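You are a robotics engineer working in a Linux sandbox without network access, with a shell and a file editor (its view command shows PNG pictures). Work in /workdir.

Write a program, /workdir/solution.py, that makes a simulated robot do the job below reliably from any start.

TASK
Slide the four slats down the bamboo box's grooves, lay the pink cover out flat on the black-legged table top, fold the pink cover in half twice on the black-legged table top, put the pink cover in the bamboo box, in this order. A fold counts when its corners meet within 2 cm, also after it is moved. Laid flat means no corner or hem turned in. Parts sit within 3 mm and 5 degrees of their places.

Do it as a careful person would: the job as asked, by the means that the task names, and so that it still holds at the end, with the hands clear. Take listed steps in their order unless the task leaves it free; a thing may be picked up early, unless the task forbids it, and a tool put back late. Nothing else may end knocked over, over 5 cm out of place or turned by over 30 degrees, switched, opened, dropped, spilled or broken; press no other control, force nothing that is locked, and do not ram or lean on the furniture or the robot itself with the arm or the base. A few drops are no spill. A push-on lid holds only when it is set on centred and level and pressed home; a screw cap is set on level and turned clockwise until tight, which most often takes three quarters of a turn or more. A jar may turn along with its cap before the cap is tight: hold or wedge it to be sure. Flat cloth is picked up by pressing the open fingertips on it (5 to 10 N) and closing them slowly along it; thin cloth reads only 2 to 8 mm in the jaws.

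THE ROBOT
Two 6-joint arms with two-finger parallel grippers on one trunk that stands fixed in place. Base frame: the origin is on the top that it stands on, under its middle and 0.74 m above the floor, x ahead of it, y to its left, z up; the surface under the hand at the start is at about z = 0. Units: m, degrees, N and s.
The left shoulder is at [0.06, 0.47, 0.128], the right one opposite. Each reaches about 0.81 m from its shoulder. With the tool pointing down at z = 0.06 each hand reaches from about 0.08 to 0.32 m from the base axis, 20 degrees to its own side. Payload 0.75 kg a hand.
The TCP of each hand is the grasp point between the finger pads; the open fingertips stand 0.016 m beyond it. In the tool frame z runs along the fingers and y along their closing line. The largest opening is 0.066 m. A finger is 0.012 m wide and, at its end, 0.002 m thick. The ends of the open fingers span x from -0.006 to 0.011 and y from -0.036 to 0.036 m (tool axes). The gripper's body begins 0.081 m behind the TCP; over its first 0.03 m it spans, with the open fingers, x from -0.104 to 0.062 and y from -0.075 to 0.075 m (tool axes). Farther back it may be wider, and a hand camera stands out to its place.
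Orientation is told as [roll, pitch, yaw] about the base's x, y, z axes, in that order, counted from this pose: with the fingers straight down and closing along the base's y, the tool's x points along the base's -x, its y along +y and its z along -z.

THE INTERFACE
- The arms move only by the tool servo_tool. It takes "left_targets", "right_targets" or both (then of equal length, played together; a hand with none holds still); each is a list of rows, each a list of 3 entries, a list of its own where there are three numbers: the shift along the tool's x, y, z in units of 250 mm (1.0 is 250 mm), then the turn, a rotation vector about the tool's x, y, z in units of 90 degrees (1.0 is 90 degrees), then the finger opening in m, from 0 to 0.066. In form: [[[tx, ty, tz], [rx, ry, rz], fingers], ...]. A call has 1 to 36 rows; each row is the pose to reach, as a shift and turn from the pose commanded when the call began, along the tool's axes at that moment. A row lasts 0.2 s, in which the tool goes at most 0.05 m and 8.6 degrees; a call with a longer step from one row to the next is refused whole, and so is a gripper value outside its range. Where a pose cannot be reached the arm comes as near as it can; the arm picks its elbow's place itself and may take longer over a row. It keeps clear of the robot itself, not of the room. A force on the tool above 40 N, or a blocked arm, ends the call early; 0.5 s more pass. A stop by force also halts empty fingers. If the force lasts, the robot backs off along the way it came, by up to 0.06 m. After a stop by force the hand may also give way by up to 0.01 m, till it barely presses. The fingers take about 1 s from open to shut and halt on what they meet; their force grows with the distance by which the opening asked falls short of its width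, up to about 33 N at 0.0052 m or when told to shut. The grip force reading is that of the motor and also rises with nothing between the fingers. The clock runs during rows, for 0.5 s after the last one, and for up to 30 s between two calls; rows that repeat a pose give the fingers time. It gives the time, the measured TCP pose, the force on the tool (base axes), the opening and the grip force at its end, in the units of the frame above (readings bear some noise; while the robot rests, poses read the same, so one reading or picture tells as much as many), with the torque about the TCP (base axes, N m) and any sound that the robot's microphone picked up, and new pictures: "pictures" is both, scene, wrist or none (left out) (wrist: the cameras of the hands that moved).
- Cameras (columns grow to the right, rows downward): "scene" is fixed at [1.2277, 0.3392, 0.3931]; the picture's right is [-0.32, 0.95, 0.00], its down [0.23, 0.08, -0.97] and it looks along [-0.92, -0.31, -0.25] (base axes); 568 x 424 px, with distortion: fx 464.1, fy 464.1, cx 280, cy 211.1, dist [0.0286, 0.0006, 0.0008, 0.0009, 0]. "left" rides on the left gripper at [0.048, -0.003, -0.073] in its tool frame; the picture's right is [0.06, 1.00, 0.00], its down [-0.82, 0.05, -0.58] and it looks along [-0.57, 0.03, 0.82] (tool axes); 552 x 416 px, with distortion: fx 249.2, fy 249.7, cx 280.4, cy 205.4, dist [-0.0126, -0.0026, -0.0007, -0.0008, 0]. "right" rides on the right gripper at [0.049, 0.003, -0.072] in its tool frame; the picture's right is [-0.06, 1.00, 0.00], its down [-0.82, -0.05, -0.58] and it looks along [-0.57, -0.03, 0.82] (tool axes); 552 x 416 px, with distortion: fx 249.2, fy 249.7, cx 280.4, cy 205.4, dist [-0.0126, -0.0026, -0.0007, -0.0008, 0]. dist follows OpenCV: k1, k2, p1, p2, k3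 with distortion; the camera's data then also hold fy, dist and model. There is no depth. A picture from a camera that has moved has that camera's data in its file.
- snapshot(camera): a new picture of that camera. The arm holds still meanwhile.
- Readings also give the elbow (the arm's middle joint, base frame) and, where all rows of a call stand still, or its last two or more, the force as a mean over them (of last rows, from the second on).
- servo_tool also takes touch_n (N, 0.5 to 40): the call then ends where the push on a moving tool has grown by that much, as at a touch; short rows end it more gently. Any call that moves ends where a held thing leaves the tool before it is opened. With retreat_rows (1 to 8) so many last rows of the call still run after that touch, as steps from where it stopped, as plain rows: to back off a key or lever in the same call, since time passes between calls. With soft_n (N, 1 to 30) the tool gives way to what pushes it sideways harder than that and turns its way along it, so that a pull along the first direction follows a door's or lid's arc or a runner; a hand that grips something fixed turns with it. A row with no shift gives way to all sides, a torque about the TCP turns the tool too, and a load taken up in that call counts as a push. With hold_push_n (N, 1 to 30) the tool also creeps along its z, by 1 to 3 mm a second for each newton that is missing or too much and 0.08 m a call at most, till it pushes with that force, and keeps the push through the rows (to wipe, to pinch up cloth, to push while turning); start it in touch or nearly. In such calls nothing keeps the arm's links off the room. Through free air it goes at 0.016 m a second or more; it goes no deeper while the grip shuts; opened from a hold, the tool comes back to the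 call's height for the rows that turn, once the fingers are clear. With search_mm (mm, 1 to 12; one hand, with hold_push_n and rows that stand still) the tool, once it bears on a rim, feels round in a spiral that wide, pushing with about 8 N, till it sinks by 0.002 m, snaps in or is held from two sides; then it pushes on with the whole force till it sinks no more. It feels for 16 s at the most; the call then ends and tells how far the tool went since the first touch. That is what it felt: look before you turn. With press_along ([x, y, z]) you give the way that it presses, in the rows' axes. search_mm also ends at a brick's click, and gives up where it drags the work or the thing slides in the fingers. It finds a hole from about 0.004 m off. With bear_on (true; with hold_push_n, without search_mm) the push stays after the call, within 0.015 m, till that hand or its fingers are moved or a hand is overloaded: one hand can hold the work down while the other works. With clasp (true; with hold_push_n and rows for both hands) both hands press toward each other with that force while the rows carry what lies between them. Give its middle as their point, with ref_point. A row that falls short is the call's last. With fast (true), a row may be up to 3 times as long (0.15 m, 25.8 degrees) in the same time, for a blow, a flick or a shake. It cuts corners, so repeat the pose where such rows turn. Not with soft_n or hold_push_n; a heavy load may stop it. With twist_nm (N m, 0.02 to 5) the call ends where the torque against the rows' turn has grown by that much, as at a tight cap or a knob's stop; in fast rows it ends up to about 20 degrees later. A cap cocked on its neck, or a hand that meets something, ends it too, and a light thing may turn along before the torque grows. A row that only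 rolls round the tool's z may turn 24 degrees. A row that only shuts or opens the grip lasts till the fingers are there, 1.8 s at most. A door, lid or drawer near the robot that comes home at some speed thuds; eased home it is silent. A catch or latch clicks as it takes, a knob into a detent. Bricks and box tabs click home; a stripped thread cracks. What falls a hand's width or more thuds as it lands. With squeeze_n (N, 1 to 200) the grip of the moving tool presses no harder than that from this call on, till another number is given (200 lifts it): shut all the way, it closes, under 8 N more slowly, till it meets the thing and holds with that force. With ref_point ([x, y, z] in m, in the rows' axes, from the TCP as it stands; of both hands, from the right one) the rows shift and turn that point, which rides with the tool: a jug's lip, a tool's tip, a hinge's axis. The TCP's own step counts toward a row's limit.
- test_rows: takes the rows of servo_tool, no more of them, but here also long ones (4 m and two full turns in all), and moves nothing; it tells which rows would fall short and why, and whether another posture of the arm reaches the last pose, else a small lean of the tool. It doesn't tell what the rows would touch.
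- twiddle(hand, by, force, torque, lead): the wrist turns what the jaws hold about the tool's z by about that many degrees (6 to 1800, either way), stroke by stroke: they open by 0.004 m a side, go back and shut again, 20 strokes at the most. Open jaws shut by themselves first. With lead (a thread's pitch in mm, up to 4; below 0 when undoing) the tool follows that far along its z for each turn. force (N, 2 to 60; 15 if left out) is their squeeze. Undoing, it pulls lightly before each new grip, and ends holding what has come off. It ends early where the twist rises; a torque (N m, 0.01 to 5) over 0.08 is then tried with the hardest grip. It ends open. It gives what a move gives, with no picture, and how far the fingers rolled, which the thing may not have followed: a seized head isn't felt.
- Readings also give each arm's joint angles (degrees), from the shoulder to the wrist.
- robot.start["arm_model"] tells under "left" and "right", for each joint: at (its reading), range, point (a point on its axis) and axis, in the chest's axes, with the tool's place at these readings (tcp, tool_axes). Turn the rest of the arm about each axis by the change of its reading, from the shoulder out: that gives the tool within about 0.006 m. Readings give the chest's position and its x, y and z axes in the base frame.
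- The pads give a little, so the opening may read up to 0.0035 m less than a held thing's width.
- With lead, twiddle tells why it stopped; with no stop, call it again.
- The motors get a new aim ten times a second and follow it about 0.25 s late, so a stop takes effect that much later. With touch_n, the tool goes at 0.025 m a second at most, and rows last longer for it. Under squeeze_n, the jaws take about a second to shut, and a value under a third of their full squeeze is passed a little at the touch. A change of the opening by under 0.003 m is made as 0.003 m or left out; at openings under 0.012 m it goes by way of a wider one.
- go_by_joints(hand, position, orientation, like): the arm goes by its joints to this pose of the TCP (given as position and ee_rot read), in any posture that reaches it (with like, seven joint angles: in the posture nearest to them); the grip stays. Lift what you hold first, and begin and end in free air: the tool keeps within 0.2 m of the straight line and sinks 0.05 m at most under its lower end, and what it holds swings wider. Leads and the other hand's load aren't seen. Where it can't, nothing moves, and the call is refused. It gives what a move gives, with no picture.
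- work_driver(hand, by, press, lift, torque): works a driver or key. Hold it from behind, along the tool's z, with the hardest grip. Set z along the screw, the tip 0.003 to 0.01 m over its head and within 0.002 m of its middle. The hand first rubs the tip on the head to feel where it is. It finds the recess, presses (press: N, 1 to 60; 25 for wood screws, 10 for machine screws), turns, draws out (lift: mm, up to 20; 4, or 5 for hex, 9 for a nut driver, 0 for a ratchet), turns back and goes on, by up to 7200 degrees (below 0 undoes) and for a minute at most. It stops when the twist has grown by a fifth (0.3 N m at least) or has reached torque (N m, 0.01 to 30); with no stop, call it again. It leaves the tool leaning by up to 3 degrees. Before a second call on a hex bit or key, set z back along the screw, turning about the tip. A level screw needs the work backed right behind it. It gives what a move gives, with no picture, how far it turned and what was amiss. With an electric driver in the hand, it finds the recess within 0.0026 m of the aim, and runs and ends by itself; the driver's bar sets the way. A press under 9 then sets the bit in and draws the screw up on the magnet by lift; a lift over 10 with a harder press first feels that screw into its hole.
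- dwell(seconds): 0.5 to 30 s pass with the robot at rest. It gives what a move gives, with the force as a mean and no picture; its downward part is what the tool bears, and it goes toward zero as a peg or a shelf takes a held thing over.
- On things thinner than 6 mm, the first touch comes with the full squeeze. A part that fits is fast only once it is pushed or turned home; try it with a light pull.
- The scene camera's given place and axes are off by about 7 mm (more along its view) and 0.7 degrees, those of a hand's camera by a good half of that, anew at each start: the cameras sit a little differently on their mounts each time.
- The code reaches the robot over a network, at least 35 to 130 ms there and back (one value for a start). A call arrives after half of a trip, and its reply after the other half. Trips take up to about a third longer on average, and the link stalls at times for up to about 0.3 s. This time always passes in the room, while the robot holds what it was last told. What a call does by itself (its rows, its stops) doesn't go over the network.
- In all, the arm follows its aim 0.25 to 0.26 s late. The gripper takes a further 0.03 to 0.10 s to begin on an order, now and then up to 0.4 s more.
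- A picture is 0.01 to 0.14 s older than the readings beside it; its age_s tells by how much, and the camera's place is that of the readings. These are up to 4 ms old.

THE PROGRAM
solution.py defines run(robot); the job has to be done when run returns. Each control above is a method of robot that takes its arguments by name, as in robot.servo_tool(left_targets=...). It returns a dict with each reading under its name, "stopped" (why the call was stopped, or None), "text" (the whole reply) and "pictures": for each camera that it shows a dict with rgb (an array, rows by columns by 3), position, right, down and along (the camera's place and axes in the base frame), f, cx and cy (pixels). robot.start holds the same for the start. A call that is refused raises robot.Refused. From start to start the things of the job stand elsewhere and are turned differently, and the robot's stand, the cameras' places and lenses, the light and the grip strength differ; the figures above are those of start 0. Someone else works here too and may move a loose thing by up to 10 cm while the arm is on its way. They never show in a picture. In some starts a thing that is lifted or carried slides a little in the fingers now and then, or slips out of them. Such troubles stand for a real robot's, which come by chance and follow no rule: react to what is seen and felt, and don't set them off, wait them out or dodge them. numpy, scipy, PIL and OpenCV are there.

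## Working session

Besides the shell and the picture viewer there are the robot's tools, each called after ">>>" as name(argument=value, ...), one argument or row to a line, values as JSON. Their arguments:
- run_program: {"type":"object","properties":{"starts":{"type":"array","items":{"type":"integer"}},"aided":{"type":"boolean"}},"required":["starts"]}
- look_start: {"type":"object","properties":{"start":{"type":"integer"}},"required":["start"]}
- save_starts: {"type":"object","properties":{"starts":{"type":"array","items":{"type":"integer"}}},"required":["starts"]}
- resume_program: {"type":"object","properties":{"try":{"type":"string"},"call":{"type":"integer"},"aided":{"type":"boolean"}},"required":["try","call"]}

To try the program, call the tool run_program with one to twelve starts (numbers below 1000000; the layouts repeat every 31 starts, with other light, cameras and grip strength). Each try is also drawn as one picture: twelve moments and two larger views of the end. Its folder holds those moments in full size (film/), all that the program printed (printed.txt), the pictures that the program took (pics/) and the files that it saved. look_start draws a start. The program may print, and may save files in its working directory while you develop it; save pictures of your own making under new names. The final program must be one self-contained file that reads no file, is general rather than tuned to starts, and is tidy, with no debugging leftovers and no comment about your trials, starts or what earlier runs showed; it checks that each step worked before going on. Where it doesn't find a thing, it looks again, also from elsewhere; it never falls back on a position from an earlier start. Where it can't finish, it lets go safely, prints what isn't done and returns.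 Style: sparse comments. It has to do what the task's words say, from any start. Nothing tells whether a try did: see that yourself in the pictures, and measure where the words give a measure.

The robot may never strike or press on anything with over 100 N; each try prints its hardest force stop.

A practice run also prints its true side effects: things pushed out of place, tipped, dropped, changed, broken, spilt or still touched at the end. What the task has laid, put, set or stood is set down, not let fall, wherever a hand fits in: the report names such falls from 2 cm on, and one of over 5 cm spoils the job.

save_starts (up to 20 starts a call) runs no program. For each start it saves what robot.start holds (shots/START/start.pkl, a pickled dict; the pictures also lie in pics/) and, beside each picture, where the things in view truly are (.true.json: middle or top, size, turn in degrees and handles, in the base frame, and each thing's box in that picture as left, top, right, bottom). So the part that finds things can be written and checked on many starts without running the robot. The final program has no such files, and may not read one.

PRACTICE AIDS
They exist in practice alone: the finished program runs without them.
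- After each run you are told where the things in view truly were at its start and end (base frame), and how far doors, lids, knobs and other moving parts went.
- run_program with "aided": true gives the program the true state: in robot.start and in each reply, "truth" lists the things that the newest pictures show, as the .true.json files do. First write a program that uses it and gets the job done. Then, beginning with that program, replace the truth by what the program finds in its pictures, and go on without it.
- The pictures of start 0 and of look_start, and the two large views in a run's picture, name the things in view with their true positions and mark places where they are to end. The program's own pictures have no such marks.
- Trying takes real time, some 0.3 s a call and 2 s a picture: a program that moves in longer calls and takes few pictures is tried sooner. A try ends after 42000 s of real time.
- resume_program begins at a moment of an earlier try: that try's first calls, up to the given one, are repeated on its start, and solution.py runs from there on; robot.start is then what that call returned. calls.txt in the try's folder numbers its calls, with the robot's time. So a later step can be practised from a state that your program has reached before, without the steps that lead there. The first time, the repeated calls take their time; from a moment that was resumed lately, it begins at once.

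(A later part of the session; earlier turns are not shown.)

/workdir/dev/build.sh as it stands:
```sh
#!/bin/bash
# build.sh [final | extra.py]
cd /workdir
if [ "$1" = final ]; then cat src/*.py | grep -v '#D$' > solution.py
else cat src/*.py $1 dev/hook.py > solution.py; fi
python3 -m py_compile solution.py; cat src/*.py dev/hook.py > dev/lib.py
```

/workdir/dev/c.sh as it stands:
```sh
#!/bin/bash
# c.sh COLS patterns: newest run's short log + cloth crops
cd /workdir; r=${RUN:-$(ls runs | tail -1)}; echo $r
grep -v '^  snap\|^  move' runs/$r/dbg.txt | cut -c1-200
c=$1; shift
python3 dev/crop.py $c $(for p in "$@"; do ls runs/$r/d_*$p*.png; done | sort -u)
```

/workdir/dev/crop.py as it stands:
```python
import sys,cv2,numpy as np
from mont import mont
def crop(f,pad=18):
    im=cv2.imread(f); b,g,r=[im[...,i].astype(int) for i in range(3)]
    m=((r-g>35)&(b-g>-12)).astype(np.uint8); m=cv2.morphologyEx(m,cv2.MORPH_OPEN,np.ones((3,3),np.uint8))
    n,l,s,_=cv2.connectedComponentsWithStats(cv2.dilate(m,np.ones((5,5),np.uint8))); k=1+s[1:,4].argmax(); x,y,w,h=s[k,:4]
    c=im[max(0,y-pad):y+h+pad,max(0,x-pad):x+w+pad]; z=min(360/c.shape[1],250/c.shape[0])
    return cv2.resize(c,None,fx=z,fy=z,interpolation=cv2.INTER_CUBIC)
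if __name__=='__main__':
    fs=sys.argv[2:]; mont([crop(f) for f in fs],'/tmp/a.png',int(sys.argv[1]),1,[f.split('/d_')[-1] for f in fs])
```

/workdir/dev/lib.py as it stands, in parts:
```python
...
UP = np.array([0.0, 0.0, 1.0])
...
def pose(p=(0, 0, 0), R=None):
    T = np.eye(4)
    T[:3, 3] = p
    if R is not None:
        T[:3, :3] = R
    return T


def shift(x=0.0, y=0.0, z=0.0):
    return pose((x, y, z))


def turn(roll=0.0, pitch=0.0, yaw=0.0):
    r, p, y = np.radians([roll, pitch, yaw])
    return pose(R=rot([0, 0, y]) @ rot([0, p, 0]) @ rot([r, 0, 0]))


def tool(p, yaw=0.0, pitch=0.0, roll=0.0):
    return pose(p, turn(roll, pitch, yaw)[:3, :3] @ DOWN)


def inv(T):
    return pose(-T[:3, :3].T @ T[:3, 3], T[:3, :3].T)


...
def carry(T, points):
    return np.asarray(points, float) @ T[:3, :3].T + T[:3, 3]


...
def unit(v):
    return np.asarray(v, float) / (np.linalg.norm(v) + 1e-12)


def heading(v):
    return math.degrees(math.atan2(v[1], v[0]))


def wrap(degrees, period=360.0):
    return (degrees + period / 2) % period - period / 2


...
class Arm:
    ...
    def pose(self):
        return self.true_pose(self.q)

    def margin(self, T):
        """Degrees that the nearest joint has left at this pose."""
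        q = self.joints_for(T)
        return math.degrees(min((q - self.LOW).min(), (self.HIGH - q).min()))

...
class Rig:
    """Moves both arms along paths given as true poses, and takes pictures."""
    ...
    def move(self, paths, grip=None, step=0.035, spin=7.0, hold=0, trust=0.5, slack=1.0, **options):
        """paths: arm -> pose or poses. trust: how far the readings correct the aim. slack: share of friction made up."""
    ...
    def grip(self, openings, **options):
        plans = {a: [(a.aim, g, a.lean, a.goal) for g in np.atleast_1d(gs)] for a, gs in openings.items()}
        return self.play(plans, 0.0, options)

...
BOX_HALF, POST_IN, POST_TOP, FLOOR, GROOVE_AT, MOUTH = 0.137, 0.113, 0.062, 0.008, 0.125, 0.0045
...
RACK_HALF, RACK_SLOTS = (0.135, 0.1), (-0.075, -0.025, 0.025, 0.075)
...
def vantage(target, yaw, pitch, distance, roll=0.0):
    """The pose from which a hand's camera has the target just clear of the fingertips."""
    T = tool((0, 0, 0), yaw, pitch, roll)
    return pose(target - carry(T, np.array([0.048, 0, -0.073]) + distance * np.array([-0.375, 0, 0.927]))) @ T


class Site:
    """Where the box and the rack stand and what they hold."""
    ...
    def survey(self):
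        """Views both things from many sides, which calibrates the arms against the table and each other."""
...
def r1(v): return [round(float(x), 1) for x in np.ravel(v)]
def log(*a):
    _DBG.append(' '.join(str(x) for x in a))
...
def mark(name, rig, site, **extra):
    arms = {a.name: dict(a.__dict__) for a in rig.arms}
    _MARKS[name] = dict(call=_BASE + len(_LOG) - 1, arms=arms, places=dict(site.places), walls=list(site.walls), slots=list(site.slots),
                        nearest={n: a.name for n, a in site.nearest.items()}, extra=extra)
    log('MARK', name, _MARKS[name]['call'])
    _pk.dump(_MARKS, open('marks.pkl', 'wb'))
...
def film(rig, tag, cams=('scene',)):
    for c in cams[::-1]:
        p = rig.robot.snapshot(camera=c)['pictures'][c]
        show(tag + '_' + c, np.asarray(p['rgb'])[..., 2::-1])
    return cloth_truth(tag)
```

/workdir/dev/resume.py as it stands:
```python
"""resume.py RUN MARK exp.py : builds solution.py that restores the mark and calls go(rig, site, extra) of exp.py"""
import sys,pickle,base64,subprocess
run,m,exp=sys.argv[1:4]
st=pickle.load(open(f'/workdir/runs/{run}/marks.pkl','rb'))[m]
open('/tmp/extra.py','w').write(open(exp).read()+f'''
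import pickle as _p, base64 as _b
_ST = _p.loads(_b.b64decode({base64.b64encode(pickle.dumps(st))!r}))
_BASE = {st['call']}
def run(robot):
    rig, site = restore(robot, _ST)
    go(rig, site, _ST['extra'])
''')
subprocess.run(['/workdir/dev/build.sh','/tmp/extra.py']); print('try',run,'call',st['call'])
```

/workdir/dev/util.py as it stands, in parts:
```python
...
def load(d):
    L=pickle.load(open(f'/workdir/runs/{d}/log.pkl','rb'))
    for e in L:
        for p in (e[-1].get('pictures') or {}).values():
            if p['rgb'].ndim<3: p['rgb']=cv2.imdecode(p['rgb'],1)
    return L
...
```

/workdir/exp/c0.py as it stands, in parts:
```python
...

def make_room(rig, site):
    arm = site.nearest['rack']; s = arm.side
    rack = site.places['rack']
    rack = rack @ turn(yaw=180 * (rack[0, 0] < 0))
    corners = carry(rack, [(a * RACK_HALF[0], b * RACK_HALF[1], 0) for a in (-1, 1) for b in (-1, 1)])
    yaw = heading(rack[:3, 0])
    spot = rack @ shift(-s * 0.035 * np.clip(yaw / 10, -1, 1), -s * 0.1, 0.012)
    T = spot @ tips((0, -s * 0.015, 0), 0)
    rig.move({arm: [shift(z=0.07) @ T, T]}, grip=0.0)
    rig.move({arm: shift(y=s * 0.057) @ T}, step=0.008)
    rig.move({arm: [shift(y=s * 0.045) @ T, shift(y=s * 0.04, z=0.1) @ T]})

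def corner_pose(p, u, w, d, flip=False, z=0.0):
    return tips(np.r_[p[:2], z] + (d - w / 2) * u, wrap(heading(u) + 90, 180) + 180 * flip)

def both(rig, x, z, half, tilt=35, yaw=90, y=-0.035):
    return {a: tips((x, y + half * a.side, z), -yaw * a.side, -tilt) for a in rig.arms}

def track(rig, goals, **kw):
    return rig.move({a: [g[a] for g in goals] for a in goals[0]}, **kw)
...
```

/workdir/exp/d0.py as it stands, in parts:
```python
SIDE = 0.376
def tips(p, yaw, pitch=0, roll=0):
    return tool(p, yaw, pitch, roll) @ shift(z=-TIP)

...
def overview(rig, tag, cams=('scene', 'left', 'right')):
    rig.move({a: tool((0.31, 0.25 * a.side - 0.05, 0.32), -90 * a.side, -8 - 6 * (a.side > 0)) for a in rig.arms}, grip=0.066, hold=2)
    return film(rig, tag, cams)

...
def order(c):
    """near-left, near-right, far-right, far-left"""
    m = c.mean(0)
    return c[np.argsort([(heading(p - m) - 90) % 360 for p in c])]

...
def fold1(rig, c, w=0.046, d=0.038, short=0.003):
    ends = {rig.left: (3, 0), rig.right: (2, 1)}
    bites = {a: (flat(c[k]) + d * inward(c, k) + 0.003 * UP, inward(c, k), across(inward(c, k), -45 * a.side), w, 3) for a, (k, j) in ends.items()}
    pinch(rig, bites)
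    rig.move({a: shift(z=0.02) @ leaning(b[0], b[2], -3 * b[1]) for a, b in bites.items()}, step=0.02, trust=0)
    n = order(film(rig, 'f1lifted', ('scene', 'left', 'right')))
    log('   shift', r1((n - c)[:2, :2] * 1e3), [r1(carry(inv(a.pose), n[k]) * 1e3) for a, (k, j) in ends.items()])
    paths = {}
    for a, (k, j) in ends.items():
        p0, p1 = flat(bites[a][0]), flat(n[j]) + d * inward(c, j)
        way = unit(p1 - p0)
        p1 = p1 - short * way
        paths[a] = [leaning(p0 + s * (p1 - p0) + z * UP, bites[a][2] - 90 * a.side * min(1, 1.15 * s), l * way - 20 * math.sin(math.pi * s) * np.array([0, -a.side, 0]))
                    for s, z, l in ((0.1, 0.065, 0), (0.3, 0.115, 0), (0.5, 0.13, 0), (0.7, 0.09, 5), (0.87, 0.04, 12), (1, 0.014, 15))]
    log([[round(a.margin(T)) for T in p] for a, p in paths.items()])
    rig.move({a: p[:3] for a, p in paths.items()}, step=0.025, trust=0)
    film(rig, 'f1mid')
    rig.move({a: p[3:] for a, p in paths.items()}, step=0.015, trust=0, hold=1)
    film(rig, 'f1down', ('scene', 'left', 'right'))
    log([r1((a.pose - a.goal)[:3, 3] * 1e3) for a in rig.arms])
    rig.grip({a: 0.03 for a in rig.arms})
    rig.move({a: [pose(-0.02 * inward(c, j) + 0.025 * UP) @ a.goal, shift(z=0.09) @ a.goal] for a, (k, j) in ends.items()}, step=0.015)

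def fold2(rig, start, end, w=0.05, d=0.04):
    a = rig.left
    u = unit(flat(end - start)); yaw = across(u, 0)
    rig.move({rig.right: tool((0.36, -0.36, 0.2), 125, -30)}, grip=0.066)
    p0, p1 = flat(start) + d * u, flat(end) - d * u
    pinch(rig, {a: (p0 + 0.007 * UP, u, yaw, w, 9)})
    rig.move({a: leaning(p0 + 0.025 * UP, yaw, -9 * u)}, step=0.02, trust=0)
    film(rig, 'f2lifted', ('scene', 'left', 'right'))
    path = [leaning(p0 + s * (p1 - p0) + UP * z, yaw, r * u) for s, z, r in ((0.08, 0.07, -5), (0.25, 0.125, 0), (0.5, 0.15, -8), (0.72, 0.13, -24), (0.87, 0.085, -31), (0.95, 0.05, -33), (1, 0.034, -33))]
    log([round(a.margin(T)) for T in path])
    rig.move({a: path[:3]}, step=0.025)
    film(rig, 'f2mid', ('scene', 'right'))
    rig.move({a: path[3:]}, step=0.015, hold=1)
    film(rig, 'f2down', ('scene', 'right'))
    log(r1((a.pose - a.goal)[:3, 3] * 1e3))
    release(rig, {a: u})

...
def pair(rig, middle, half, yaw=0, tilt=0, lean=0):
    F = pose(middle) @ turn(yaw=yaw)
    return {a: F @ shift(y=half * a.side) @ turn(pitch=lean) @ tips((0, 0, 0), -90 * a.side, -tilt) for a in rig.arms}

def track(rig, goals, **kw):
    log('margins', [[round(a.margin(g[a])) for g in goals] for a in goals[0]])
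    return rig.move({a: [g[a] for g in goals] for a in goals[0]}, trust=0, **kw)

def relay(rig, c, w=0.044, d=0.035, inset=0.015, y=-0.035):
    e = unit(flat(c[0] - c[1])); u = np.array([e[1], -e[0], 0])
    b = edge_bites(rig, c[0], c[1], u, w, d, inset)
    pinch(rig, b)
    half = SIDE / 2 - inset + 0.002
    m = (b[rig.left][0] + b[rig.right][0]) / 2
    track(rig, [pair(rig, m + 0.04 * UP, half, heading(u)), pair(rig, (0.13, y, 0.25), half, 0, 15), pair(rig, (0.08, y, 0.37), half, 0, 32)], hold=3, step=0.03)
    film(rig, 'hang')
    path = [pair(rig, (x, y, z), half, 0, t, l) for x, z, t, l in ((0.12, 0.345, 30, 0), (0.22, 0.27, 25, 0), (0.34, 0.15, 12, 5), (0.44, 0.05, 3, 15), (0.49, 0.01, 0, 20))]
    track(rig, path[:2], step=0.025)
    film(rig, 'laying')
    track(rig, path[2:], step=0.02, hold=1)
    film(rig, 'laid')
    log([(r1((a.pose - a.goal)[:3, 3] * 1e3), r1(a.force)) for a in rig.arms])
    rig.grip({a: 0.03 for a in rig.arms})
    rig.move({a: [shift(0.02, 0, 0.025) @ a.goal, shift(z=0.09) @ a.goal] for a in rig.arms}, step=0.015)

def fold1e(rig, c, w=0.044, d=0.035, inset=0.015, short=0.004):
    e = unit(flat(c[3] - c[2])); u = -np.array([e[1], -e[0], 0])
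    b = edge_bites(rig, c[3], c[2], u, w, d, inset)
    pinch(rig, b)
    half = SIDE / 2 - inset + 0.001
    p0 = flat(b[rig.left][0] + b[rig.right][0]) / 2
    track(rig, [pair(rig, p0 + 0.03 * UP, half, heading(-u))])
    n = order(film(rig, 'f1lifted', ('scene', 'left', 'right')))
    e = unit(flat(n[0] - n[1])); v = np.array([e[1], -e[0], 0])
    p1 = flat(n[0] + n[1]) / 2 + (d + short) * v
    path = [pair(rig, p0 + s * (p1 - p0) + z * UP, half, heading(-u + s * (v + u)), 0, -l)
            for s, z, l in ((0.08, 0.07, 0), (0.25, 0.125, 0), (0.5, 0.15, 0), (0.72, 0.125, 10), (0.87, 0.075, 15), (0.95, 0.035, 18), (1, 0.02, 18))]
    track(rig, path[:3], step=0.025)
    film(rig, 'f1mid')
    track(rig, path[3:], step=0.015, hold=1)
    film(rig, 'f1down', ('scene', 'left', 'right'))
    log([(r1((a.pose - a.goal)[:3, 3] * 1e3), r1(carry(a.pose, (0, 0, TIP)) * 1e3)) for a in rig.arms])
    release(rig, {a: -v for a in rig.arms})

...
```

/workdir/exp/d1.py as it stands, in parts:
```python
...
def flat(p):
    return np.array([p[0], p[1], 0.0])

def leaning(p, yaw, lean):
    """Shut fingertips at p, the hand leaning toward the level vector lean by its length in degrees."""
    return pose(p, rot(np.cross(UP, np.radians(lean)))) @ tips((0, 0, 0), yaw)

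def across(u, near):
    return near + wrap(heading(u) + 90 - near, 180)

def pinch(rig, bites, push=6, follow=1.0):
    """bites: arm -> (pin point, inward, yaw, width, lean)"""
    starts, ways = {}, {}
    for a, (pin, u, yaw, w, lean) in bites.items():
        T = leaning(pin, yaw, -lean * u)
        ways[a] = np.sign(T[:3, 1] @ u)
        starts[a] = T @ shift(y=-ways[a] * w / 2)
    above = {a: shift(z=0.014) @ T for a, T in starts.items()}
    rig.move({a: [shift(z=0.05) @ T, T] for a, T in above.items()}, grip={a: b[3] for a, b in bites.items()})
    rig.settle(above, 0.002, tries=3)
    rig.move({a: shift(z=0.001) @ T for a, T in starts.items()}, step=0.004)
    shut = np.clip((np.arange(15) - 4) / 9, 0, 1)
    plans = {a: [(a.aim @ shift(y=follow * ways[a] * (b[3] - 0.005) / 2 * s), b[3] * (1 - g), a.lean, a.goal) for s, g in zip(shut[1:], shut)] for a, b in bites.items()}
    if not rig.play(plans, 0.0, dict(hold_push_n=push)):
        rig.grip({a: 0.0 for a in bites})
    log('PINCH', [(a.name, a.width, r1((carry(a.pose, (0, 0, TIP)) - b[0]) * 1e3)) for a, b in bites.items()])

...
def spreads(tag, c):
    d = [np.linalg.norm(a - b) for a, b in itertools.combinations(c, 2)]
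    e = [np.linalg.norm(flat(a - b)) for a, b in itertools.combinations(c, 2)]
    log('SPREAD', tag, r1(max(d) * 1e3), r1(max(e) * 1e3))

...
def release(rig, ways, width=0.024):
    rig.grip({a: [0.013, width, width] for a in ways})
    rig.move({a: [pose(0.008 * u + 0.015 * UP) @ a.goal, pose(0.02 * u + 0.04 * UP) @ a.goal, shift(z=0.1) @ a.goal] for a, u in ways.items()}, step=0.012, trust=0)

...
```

View /tmp/a.png

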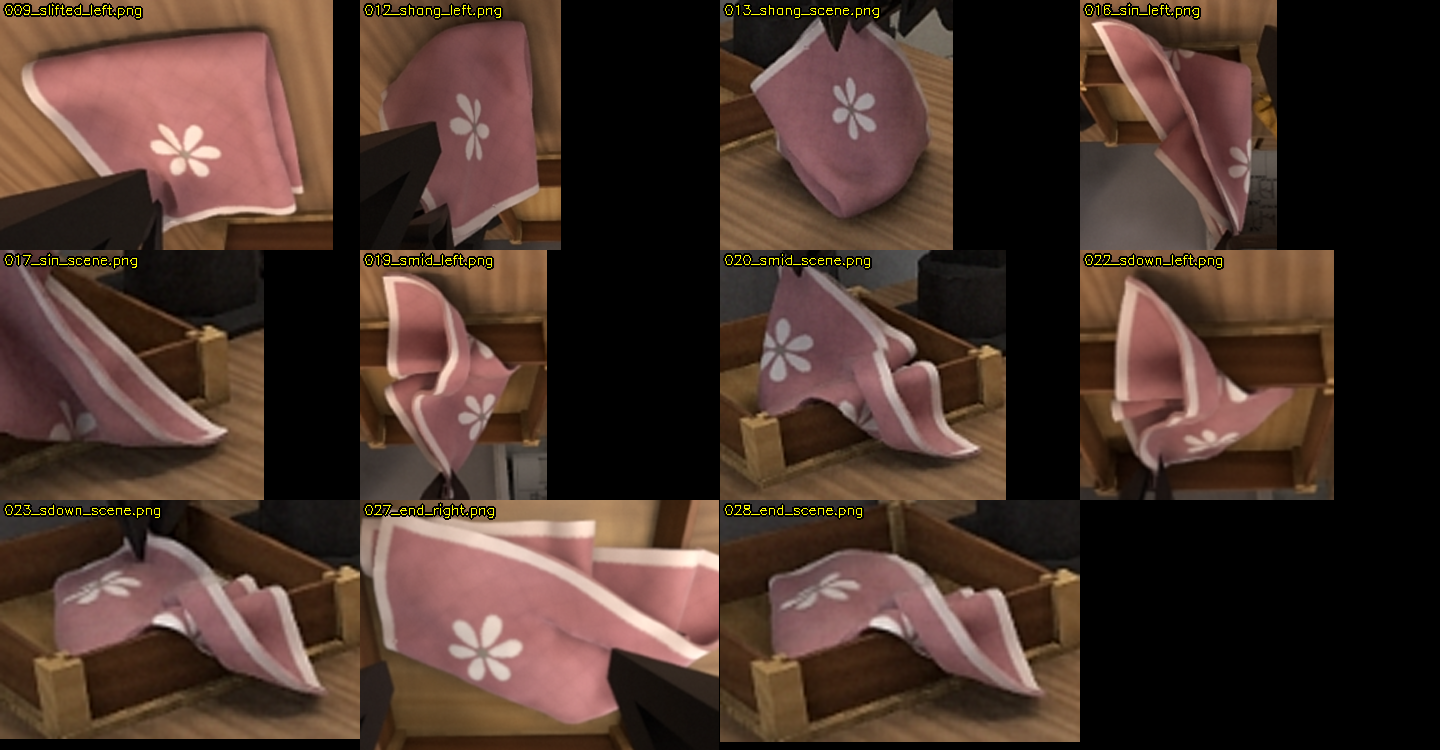

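```bash
cd /workdir && python3 - <<'EOF'
s=open('exp/d0.py').read()
s=s.replace("a.aim @ shift(y=follow * ways[a] * (b[3] - 0.005) / 2 * s)","pose(follow * b[1] * (b[3] - 0.005) / 2 * s) @ a.aim")
s+='''
def reaching(arm, p, yaw, lean=np.zeros(3), need=10):
    home = unit(flat(arm.shoulder - p))
    for extra in range(0, 61, 3):
        T = leaning(p, yaw, lean + extra * home)
        if arm.margin(T) > need:
            break
    return T

def stowd(rig, site, corner, u, k=0, w=0.066, d=0.058, lean=7, push=10):
    a = rig.right
    rig.move({rig.left: tool((0.36, 0.05, 0.25), -100, -25)}, grip=0.066)
    box = site.places['box']
    pin = flat(corner) + d * u; yaw = across(u, 135)
    pinch(rig, {a: (pin + 0.012 * UP, u, yaw, w, lean)}, push)
    rig.move({a: reaching(a, pin + 0.015 * u + 0.07 * UP, yaw)}, step=0.015)
    c = film(rig, 'slifted', ('scene', 'left', 'right'))
    log('in tool', r1(carry(inv(a.pose), c) * 1e3), a.width)
    rig.move({a: [reaching(a, pin + s * u + z * UP, yaw) for s, z in ((0.06, 0.15), (0.11, 0.23), (0.11, 0.3))]}, step=0.02)
    film(rig, 'shang', ('scene', 'left'))
    v = (box @ turn(yaw=45 + 90 * k))[:3, 0]; yaw += wrap(heading(v) - heading(u))
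    end = box[:3, 3] + FLOOR * UP - (0.133 - d) * v
    down = [reaching(a, end + s * v + z * UP, yaw, -l * v) for s, z, l in ((0.17, 0.295, 0), (0.205, 0.235, 0), (0.15, 0.19, 0), (0.08, 0.125, 5), (0.025, 0.06, 8), (0, 0.028, 8))]
    log([round(a.margin(T)) for T in down])
    rig.move({a: down[0]}, step=0.025, hold=4)
    rig.move({a: down[1]}, step=0.02, hold=3)
    film(rig, 'sin', ('scene', 'left'))
    rig.move({a: down[2:4]}, step=0.012)
    film(rig, 'smid', ('scene', 'left'))
    rig.move({a: down[4:]}, step=0.012, hold=1)
    film(rig, 'sdown', ('scene', 'left'))
    release(rig, {a: -0.3 * v}, 0.03)
    rig.move({a: vantage(box[:3, 3] + [0.02, 0, 0], 0, 5, 0.33)}, grip=0.066, hold=2)
    spreads('end', film(rig, 'end', ('scene', 'right')))
'''
open('exp/d0.py','w').write(s)
EOF
cat exp/d0.py > exp/d1.py; cat >> exp/d1.py <<'EOF'
def go(rig, site, extra):
    site.places['box'] = shift(0.316, -0.404) @ turn(yaw=-2)
    stowd(rig, site, np.array([0.12, -0.219, 0]), unit([1.0, 1, 0]))
EOF
python3 dev/resume.py 028_start2 fold2 exp/d1.py
```

```text
try 028_start2 call 339
```

>>> resume_program(
  try="028_start2",
  call=339,
  aided=true,
)

```text
start 2: the program ran to its end; ended at 634 s after 27 calls; force stops 0; side effects: none; picture: runs/030_start2/film.png
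truly, at the start (base frame, m): side slat middle [0.296, 0.347, 0.034], turned 19.0 degrees; side slat middle [0.313, 0.3, 0.034], turned 19.0 degrees; side slat middle [0.329, 0.252, 0.034], turned 19.0 degrees; side slat middle [0.345, 0.205, 0.034], turned 19.0 degrees; pink cover middle [0.355, -0.059, 0.021], its own corners [[0.281, 0.054, 0.04], [0.318, -0.106, 0.003], [0.369, -0.193, 0.003], [0.449, 0.079, 0.01]], 32% lying open; black-legged table top top [0.29, -0.05, 0.0], turned -90.0 degrees; bamboo box top [0.305, -0.4, 0.009], turned 0.0 degrees; slat insert middle [0.321, 0.276, 0.012], turned -71.0 degrees; bamboo box middle [0.305, -0.4, 0.031], turned -90.0 degrees; yellow t-shirt middle [0.594, -0.5, 0.035], its own corners (two of the hem, then the upper outer ends) [[0.513, -0.495, 0.002], [0.589, -0.477, 0.001], [0.61, -0.598, 0.001], [0.533, -0.427, 0.003]], the middle of its top edge [0.686, -0.552, 0.002], 17% lying open
truly, at the end (base frame, m): side slat middle [0.321, -0.279, 0.035], turned 178.0 degrees; side slat middle [0.441, -0.41, 0.035], turned -92.0 degrees; side slat middle [0.191, -0.398, 0.035], turned -92.0 degrees; side slat middle [0.31, -0.529, 0.035], turned 178.0 degrees; pink cover middle [0.32, -0.408, 0.023], its own corners [[0.225, -0.499, 0.012], [0.226, -0.475, 0.016], [0.239, -0.485, 0.012], [0.226, -0.488, 0.025]], 25% lying open; black-legged table top top [0.29, -0.05, 0.0], turned -90.0 degrees; bamboo box top [0.316, -0.404, 0.009], turned -2.0 degrees; bamboo box middle [0.316, -0.404, 0.031], turned -92.0 degrees; slat insert middle [0.316, 0.317, 0.012], turned -71.0 degrees; yellow t-shirt middle [0.594, -0.5, 0.035], its own corners (two of the hem, then the upper outer ends) [[0.513, -0.495, 0.002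], [0.589, -0.477, 0.001], [0.61, -0.598, 0.001], [0.533, -0.427, 0.003]], the middle of its top edge [0.686, -0.552, 0.002], 17% lying open
```

```bash
cd /workdir && dev/c.sh 4 slifted_left shang_scene sin_ smid_left sdown_left end
```

```text
030_start2
PINCH [('right', 0.0111, [-2.9, -1.5, -1.7])]
TRUE slifted [[172, -181, 59], [163, -168, 65], [170, -174, 61], [169, -177, 107]] 0.24 0.107 {}
in tool [7.8, 9.1, 19.9, -7.7, 6.4, 13.7, 1.5, 5.6, 17.8, 3.4, 9.3, -28.2] 0.0107
TRUE shang [[240, -108, 289], [231, -96, 296], [238, -102, 291], [236, -107, 337]] 0.12 0.337 {}
[12, 23, 33, 44, 26, 19]
TRUE sin [[407, -326, 237], [398, -314, 244], [405, -320, 240], [404, -324, 285]] 0.12 0.285 {}
TRUE smid [[316, -412, 127], [307, -400, 134], [313, -406, 129], [310, -412, 175]] 0.17 0.175 {}
TRUE sdown [[260, -466, 31], [251, -454, 38], [257, -460, 33], [252, -468, 79]] 0.24 0.079 {}
TRUE end [[225, -499, 12], [226, -475, 16], [239, -485, 12], [226, -488, 25]] 0.25 0.044 {}
SPREAD end [24.4] [24.0]
real time 153 cpu 1
```

View /tmp/a.png

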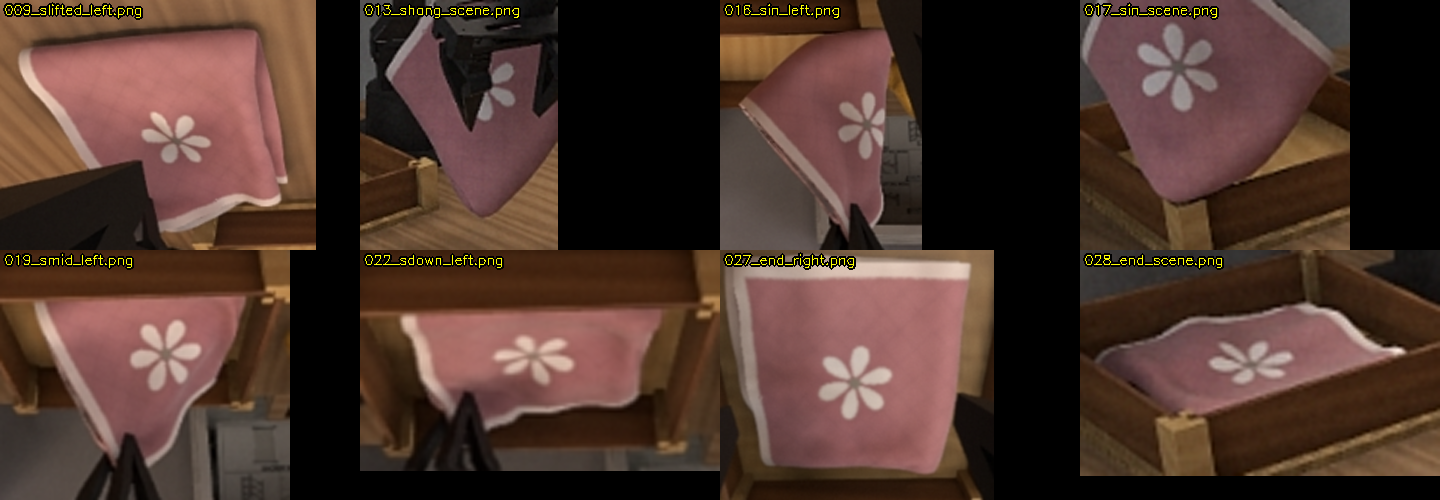

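```bash
cd /workdir && python3 - <<'EOF'
s=open('exp/d0.py').read()
s=s.replace("p1 = flat(n[0] + n[1]) / 2 + (d + short) * v","p1 = flat(n[0] + n[1]) / 2 + (d + short) * v - 0.005 * e")
s=s.replace("p0, p1 = flat(start) + d * u, flat(end) - d * u","p0, p1 = flat(start) + d * u, flat(end) - (d + 0.012) * u + 0.006 * np.cross(UP, u)")
s=s.replace("(0.44, 0.05, 3, 15), (0.49, 0.01, 0, 20))","(0.44, 0.05, 3, 3), (0.485, 0.012, 0, 3))").replace("(0.34, 0.15, 12, 5)","(0.34, 0.15, 12, 3)")
s=s.replace("""    rig.grip({a: 0.03 for a in rig.arms})
    rig.move({a: [shift(0.02, 0, 0.025) @ a.goal, shift(z=0.09) @ a.goal] for a in rig.arms}, step=0.015)""","""    release(rig, {a: np.array([0.5, 0, 0]) for a in rig.arms}, 0.03)""")
s=s.replace("""    half = SIDE / 2 - inset + 0.002
    m =""","""    lay(rig, b, SIDE / 2 - inset + 0.002, y, u)

def lay(rig, b, half, y, u=None):
    m =""")
s=s.replace("""    track(rig, [pair(rig, m + 0.04 * UP, half, heading(u)), pair(rig, (0.13, y, 0.25), half, 0, 15),""","""    if u is None:
        rig.move({a: leaning(x[0] + 0.07 * UP, x[2], np.zeros(3)) for a, x in b.items()}, step=0.02, trust=0)
    track(rig, [pair(rig, m + 0.04 * UP, half, heading(u)) if u is not None else pair(rig, (0.3, y, 0.2), half - 0.01, 0, 25), pair(rig, (0.13, y, 0.25), half, 0, 15 if u is not None else 30),""")
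s=s.replace("""    film(rig, 'laying')\n""","").replace("""    film(rig, 'f1mid')\n""","").replace("film(rig, 'f1down', ('scene', 'left', 'right'))","film(rig, 'f1down')")
s+='''
def make_room(rig, site):
    arm = site.nearest['rack']; s = arm.side
    rack = site.places['rack']
    rack = rack @ turn(yaw=180 * (rack[0, 0] < 0))
    edge = (s * carry(rack, [(a * RACK_HALF[0], b * RACK_HALF[1], 0) for a in (-1, 1) for b in (-1, 1)])[:, 1]).min()
    wall = (s * carry(site.places['box'], [(a * BOX_HALF, b * BOX_HALF, 0) for a in (-1, 1) for b in (-1, 1)])[:, 1]).max()
    need = min(0.035, SIDE + 0.06 - (edge - wall))
    log('ROOM', edge, wall, need)
    if need > 0.008:
        yaw = heading(rack[:3, 0])
        spot = rack @ shift(-s * 0.035 * np.clip(yaw / 10, -1, 1), -s * 0.1, 0.012)
        T = spot @ tips((0, -s * 0.015, 0), 0)
        rig.move({arm: [shift(z=0.07) @ T, T]}, grip=0.0)
        rig.move({arm: shift(y=s * (0.017 + need)) @ T}, step=0.008)
        rig.move({arm: [shift(y=s * need) @ T, shift(y=s * need, z=0.1) @ T]})
        edge += need
    return s * min((edge + wall) / 2, wall + SIDE / 2 + 0.04)
'''
open('exp/d0.py','w').write(s)
EOF
cat exp/d0.py > exp/d2.py; cat >> exp/d2.py <<'EOF'
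def run(robot):
    rig = Rig(robot); site = Site(rig); site.survey(); L, R = rig.left, rig.right
    y = -0.04
    c = overview(rig, 'heap'); mark('heap', rig, site)
    ul = unit([-0.45, -0.9, 0]); ur = unit([0.75, 0.66, 0])
    b = {a: (flat(p) + 0.04 * u + 0.004 * UP, u, across(u, -90 * a.side), 0.05, 3) for a, p, u in ((L, c[3], ul), (R, c[2], ur))}
    pinch(rig, b)
    lay(rig, b, 0.163, -0.06)
    c = order(overview(rig, 'flat1')); mark('flat1', rig, site)
    relay(rig, c, y=-0.06)
    c = order(overview(rig, 'flat2')); mark('flat2', rig, site)
    fold1e(rig, c)
    t = overview(rig, 'fold1'); mark('fold1', rig, site)
    l, r = t[t[:, 1] > 0].mean(0), t[t[:, 1] < 0].mean(0)
    e = unit(flat(l - r)); u = np.array([e[1], -e[0], 0])
    fold2(rig, l + 0.085 * u, r + 0.085 * u)
    spreads('fold2', overview(rig, 'fold2')); mark('fold2', rig, site)
EOF
dev/build.sh exp/d2.py; python3 - <<'EOF'
import json,glob
for d in sorted(glob.glob('/workdir/shots/*'),key=lambda d:int(d.split('/')[-1])):
    f=glob.glob(d+'/pics/*scene.true.json')
    t=json.load(open(f[0])); t=t if isinstance(t,list) else t.get('things',t)
    r=[x for x in t if x['name']=='slat insert']
    import numpy as np
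    if r:
        c=r[0]['centre']; a=np.radians(r[0]['yaw']); print(d.split('/')[-1], round(c[1]-abs(np.sin(a))*0.1-abs(np.cos(a))*0.135,3), round(c[1]-abs(np.sin(a))*0.135-abs(np.cos(a))*0.1,3), round(r[0]['yaw']),end=' | ')
EOF
```

```text
0 0.147 0.12 -102 | 1 0.17 0.137 -94 | 2 0.137 0.116 -71 | 3 0.164 0.131 -93 | 4 0.16 0.129 -96 | 5 0.159 0.13 -99 | 6 0.161 0.128 -87 | 7 0.172 0.14 -95 | 8 0.15 0.125 -76 | 9 0.125 0.107 -66 | 10 0.139 0.111 -79 | 11 0.159 0.126 -93 | 12 0.145 0.115 -82 | 13 0.176 0.141 -91 | 14 0.131 0.107 -75 | 15 0.12 0.106 -119 | 16 0.171 0.138 -87 | 17 0.163 0.131 -95 | 18 0.151 0.118 -86 | 19 0.158 0.128 -98 | 20 0.171 0.139 -85 | 21 0.163 0.134 -81 | 22 0.147 0.117 -82 | 23 0.153 0.124 -81 | 24 0.148 0.117 -84 | 25 0.138 0.114 -75 | 26 0.158 0.13 -79 | 27 0.163 0.133 -97 | 28 0.18 0.145 -89 | 29 0.174 0.141 -87 | 30 0.131 0.11 -70 | 31 0.147 0.12 -102 | 32 0.17 0.137 -94 | 33 0.137 0.116 -71 | 34 0.164 0.131 -93 | 35 0.16 0.129 -96 | 36 0.159 0.13 -99 | 37 0.161 0.128 -87 | 38 0.172 0.14 -95 | 39 0.15 0.125 -76 | 
```

>>> run_program(
  starts=[1,7,13,16,20,28],
  aided=true,
)

```text
start 1: the program ran to its end; ended at 190 s after 118 calls; force stops 0; side effects: none; picture: runs/031_start1/film.png
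truly, at the start (base frame, m): side slat middle [0.386, 0.354, 0.034], turned -4.0 degrees; side slat middle [0.383, 0.304, 0.034], turned -4.0 degrees; side slat middle [0.379, 0.254, 0.034], turned -4.0 degrees; side slat middle [0.376, 0.204, 0.034], turned -4.0 degrees; pink cover middle [0.355, -0.059, 0.021], its own corners [[0.281, 0.054, 0.04], [0.318, -0.106, 0.003], [0.369, -0.193, 0.003], [0.449, 0.079, 0.01]], 32% lying open; black-legged table top top [0.29, -0.05, 0.0], turned -90.0 degrees; bamboo box top [0.305, -0.4, 0.009], turned 0.0 degrees; bamboo box middle [0.305, -0.4, 0.031], turned -90.0 degrees; yellow t-shirt middle [0.594, -0.5, 0.035], its own corners (two of the hem, then the upper outer ends) [[0.513, -0.495, 0.002], [0.589, -0.477, 0.001], [0.61, -0.598, 0.001], [0.533, -0.427, 0.003]], the middle of its top edge [0.686, -0.552, 0.002], 17% lying open; slat insert middle [0.381, 0.279, 0.012], turned -94.0 degrees
truly, at the end (base frame, m): side slat middle [0.386, 0.354, 0.034], turned -4.0 degrees; side slat middle [0.383, 0.304, 0.034], turned -4.0 degrees; side slat middle [0.379, 0.254, 0.034], turned -4.0 degrees; side slat middle [0.376, 0.204, 0.034], turned -4.0 degrees; pink cover middle [0.228, -0.164, 0.012], its own corners [[0.151, -0.257, 0.019], [0.139, -0.265, 0.013], [0.143, -0.26, 0.007], [0.152, -0.252, 0.025]], 27% lying open; black-legged table top top [0.29, -0.05, 0.0], turned -90.0 degrees; bamboo box top [0.304, -0.401, 0.009], turned 0.0 degrees; slat insert middle [0.381, 0.279, 0.012], turned -94.0 degrees; bamboo box middle [0.304, -0.401, 0.031], turned -90.0 degrees

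start 7: the program ran to its end; ended at 191 s after 118 calls; force stops 0; side effects: none; picture: runs/031_start7/film.png
truly, at the start (base frame, m): side slat middle [0.324, 0.357, 0.034], turned -5.0 degrees; side slat middle [0.32, 0.308, 0.034], turned -5.0 degrees; side slat middle [0.316, 0.258, 0.034], turned -5.0 degrees; side slat middle [0.312, 0.208, 0.034], turned -5.0 degrees; pink cover middle [0.355, -0.059, 0.021], its own corners [[0.281, 0.054, 0.04], [0.318, -0.106, 0.003], [0.369, -0.193, 0.003], [0.449, 0.079, 0.01]], 32% lying open; bamboo box top [0.305, -0.4, 0.009], turned 0.0 degrees; bamboo box middle [0.305, -0.4, 0.031], turned -90.0 degrees; yellow t-shirt middle [0.594, -0.5, 0.035], its own corners (two of the hem, then the upper outer ends) [[0.513, -0.495, 0.002], [0.589, -0.477, 0.001], [0.61, -0.598, 0.001], [0.533, -0.427, 0.003]], the middle of its top edge [0.686, -0.552, 0.002], 17% lying open; slat insert middle [0.318, 0.283, 0.012], turned -95.0 degrees
truly, at the end (base frame, m): side slat middle [0.324, 0.357, 0.034], turned -5.0 degrees; side slat middle [0.32, 0.308, 0.034], turned -5.0 degrees; side slat middle [0.316, 0.258, 0.034], turned -5.0 degrees; side slat middle [0.312, 0.208, 0.034], turned -5.0 degrees; pink cover middle [0.242, -0.156, 0.014], its own corners [[0.174, -0.26, 0.021], [0.157, -0.245, 0.012], [0.144, -0.243, 0.009], [0.171, -0.255, 0.025]], 26% lying open; black-legged table top top [0.29, -0.05, 0.0], turned -90.0 degrees; bamboo box top [0.305, -0.4, 0.009], turned 0.0 degrees; slat insert middle [0.318, 0.283, 0.012], turned -95.0 degrees; bamboo box middle [0.305, -0.4, 0.031], turned -90.0 degrees; yellow t-shirt middle [0.594, -0.5, 0.035], its own corners (two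 of the hem, then the upper outer ends) [[0.513, -0.495, 0.002], [0.589, -0.477, 0.001], [0.61, -0.598, 0.001], [0.533, -0.427, 0.003]], the middle of its top edge [0.686, -0.552, 0.002], 17% lying open

start 13: the program ran to its end; ended at 196 s after 118 calls; force stops 0; side effects: none; picture: runs/031_start13/film.png
truly, at the start (base frame, m): side slat middle [0.368, 0.353, 0.034], turned -1.0 degrees; side slat middle [0.367, 0.303, 0.034], turned -1.0 degrees; side slat middle [0.367, 0.253, 0.034], turned -1.0 degrees; side slat middle [0.366, 0.203, 0.034], turned -1.0 degrees; pink cover middle [0.355, -0.059, 0.021], its own corners [[0.281, 0.054, 0.04], [0.318, -0.106, 0.003], [0.369, -0.193, 0.003], [0.449, 0.079, 0.01]], 32% lying open; bamboo box top [0.305, -0.4, 0.009], turned 0.0 degrees; slat insert middle [0.367, 0.278, 0.012], turned -91.0 degrees; bamboo box middle [0.305, -0.4, 0.031], turned -90.0 degrees; yellow t-shirt middle [0.594, -0.5, 0.035], its own corners (two of the hem, then the upper outer ends) [[0.513, -0.495, 0.002], [0.589, -0.477, 0.001], [0.61, -0.598, 0.001], [0.533, -0.427, 0.003]], the middle of its top edge [0.686, -0.552, 0.002], 17% lying open
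truly, at the end (base frame, m): side slat middle [0.368, 0.356, 0.034], turned 0.0 degrees; side slat middle [0.368, 0.306, 0.034], turned 0.0 degrees; side slat middle [0.367, 0.256, 0.034], turned 0.0 degrees; side slat middle [0.37, 0.206, 0.034], turned 0.0 degrees; pink cover middle [0.355, -0.001, 0.006], its own corners [[0.347, 0.125, 0.016], [0.445, -0.212, 0.01], [0.175, -0.151, 0.011], [0.214, 0.197, 0.005]], 71% lying open; black-legged table top top [0.29, -0.05, 0.0], turned -90.0 degrees; bamboo box top [0.307, -0.409, 0.009], turned 2.0 degrees; slat insert middle [0.368, 0.281, 0.012], turned -90.0 degrees; bamboo box middle [0.307, -0.409, 0.031], turned -88.0 degrees; yellow t-shirt middle [0.594, -0.5, 0.035], its own corners (two of the hem, then the upper outer ends) [[0.513, -0.495, 0.002], [0.589, -0.477, 0.001], [0.61, -0.598, 0.001], [0.533, -0.427, 0.003]], the middle of its top edge [0.686, -0.552, 0.002], 17% lying open

start 16: the program ran to its end; ended at 188 s after 118 calls; force stops 0; side effects: none; picture: runs/031_start16/film.png
truly, at the start (base frame, m): side slat middle [0.27, 0.353, 0.034], turned 3.0 degrees; side slat middle [0.273, 0.303, 0.034], turned 3.0 degrees; side slat middle [0.276, 0.253, 0.034], turned 3.0 degrees; side slat middle [0.278, 0.203, 0.034], turned 3.0 degrees; pink cover middle [0.355, -0.059, 0.021], its own corners [[0.281, 0.054, 0.04], [0.318, -0.106, 0.003], [0.369, -0.193, 0.003], [0.449, 0.079, 0.01]], 32% lying open; bamboo box top [0.305, -0.4, 0.009], turned 0.0 degrees; bamboo box middle [0.305, -0.4, 0.031], turned -90.0 degrees; slat insert middle [0.274, 0.278, 0.012], turned -87.0 degrees; yellow t-shirt middle [0.594, -0.5, 0.035], its own corners (two of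 the hem, then the upper outer ends) [[0.513, -0.495, 0.002], [0.589, -0.477, 0.001], [0.61, -0.598, 0.001], [0.533, -0.427, 0.003]], the middle of its top edge [0.686, -0.552, 0.002], 17% lying open
truly, at the end (base frame, m): side slat middle [0.27, 0.353, 0.034], turned 3.0 degrees; side slat middle [0.273, 0.303, 0.034], turned 3.0 degrees; side slat middle [0.276, 0.253, 0.034], turned 3.0 degrees; side slat middle [0.278, 0.203, 0.034], turned 3.0 degrees; pink cover middle [0.236, -0.16, 0.012], its own corners [[0.15, -0.249, 0.015], [0.153, -0.256, 0.01], [0.142, -0.25, 0.008], [0.153, -0.248, 0.021]], 27% lying open; black-legged table top top [0.29, -0.05, 0.0], turned -90.0 degrees; bamboo box top [0.305, -0.405, 0.009], turned 1.0 degrees; slat insert middle [0.274, 0.278, 0.012], turned -87.0 degrees; bamboo box middle [0.305, -0.405, 0.031], turned -89.0 degrees

start 20: the program ran to its end; ended at 178 s after 115 calls; force stops 0; side effects: none; picture: runs/031_start20/film.png
truly, at the start (base frame, m): side slat middle [0.305, 0.356, 0.034], turned 5.0 degrees; side slat middle [0.31, 0.307, 0.034], turned 5.0 degrees; side slat middle [0.314, 0.257, 0.034], turned 5.0 degrees; side slat middle [0.319, 0.207, 0.034], turned 5.0 degrees; pink cover middle [0.355, -0.059, 0.021], its own corners [[0.281, 0.054, 0.04], [0.318, -0.106, 0.003], [0.369, -0.193, 0.003], [0.449, 0.079, 0.01]], 32% lying open; bamboo box top [0.305, -0.4, 0.009], turned 0.0 degrees; bamboo box middle [0.305, -0.4, 0.031], turned -90.0 degrees; yellow t-shirt middle [0.594, -0.5, 0.035], its own corners (two of the hem, then the upper outer ends) [[0.513, -0.495, 0.002], [0.589, -0.477, 0.001], [0.61, -0.598, 0.001], [0.533, -0.427, 0.003]],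 the middle of its top edge [0.686, -0.552, 0.002], 17% lying open; slat insert middle [0.312, 0.282, 0.012], turned -85.0 degrees
truly, at the end (base frame, m): side slat middle [0.305, 0.356, 0.034], turned 5.0 degrees; side slat middle [0.31, 0.307, 0.034], turned 5.0 degrees; side slat middle [0.314, 0.257, 0.034], turned 5.0 degrees; side slat middle [0.319, 0.207, 0.034], turned 5.0 degrees; pink cover middle [0.244, -0.157, 0.013], its own corners [[0.175, -0.259, 0.015], [0.158, -0.25, 0.012], [0.148, -0.247, 0.01], [0.165, -0.248, 0.023]], 27% lying open; black-legged table top top [0.29, -0.05, 0.0], turned -90.0 degrees; bamboo box top [0.305, -0.4, 0.009], turned 0.0 degrees; slat insert middle [0.312, 0.282, 0.012], turned -85.0 degrees; bamboo box middle [0.305, -0.4, 0.031], turned -90.0 degrees; yellow t-shirt middle [0.594, -0.5, 0.035], its own corners (two of the hem, then the upper outer ends) [[0.513, -0.495, 0.002], [0.589, -0.477, 0.001], [0.61, -0.598, 0.001], [0.533, -0.427, 0.003]], the middle of its top edge [0.686, -0.552, 0.002], 17% lying open

start 28: the program ran to its end; ended at 190 s after 121 calls; force stops 0; side effects: none; picture: runs/031_start28/film.png
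truly, at the start (base frame, m): side slat middle [0.323, 0.357, 0.034], turned 1.0 degrees; side slat middle [0.324, 0.307, 0.034], turned 1.0 degrees; side slat middle [0.325, 0.257, 0.034], turned 1.0 degrees; side slat middle [0.326, 0.207, 0.034], turned 1.0 degrees; pink cover middle [0.355, -0.059, 0.021], its own corners [[0.281, 0.054, 0.04], [0.318, -0.106, 0.003], [0.369, -0.193, 0.003], [0.449, 0.079, 0.01]], 32% lying open; bamboo box top [0.305, -0.4, 0.009], turned 0.0 degrees; bamboo box middle [0.305, -0.4, 0.031], turned -90.0 degrees; yellow t-shirt middle [0.594, -0.5, 0.035], its own corners (two of the hem, then the upper outer ends) [[0.513, -0.495, 0.002], [0.589, -0.477, 0.001], [0.61, -0.598, 0.001], [0.533, -0.427, 0.003]], the middle of its top edge [0.686, -0.552, 0.002], 17% lying open; slat insert middle [0.324, 0.282, 0.012], turned -89.0 degrees
truly, at the end (base frame, m): side slat middle [0.323, 0.357, 0.034], turned 1.0 degrees; side slat middle [0.324, 0.307, 0.034], turned 1.0 degrees; side slat middle [0.325, 0.257, 0.034], turned 1.0 degrees; side slat middle [0.326, 0.207, 0.034], turned 1.0 degrees; pink cover middle [0.234, -0.15, 0.012], its own corners [[0.145, -0.242, 0.017], [0.141, -0.236, 0.012], [0.138, -0.237, 0.007], [0.152, -0.224, 0.023]], 26% lying open; black-legged table top top [0.29, -0.05, 0.0], turned -90.0 degrees; bamboo box top [0.305, -0.4, 0.009], turned 0.0 degrees; slat insert middle [0.324, 0.282, 0.012], turned -89.0 degrees; bamboo box middle [0.305, -0.4, 0.031], turned -90.0 degrees
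```

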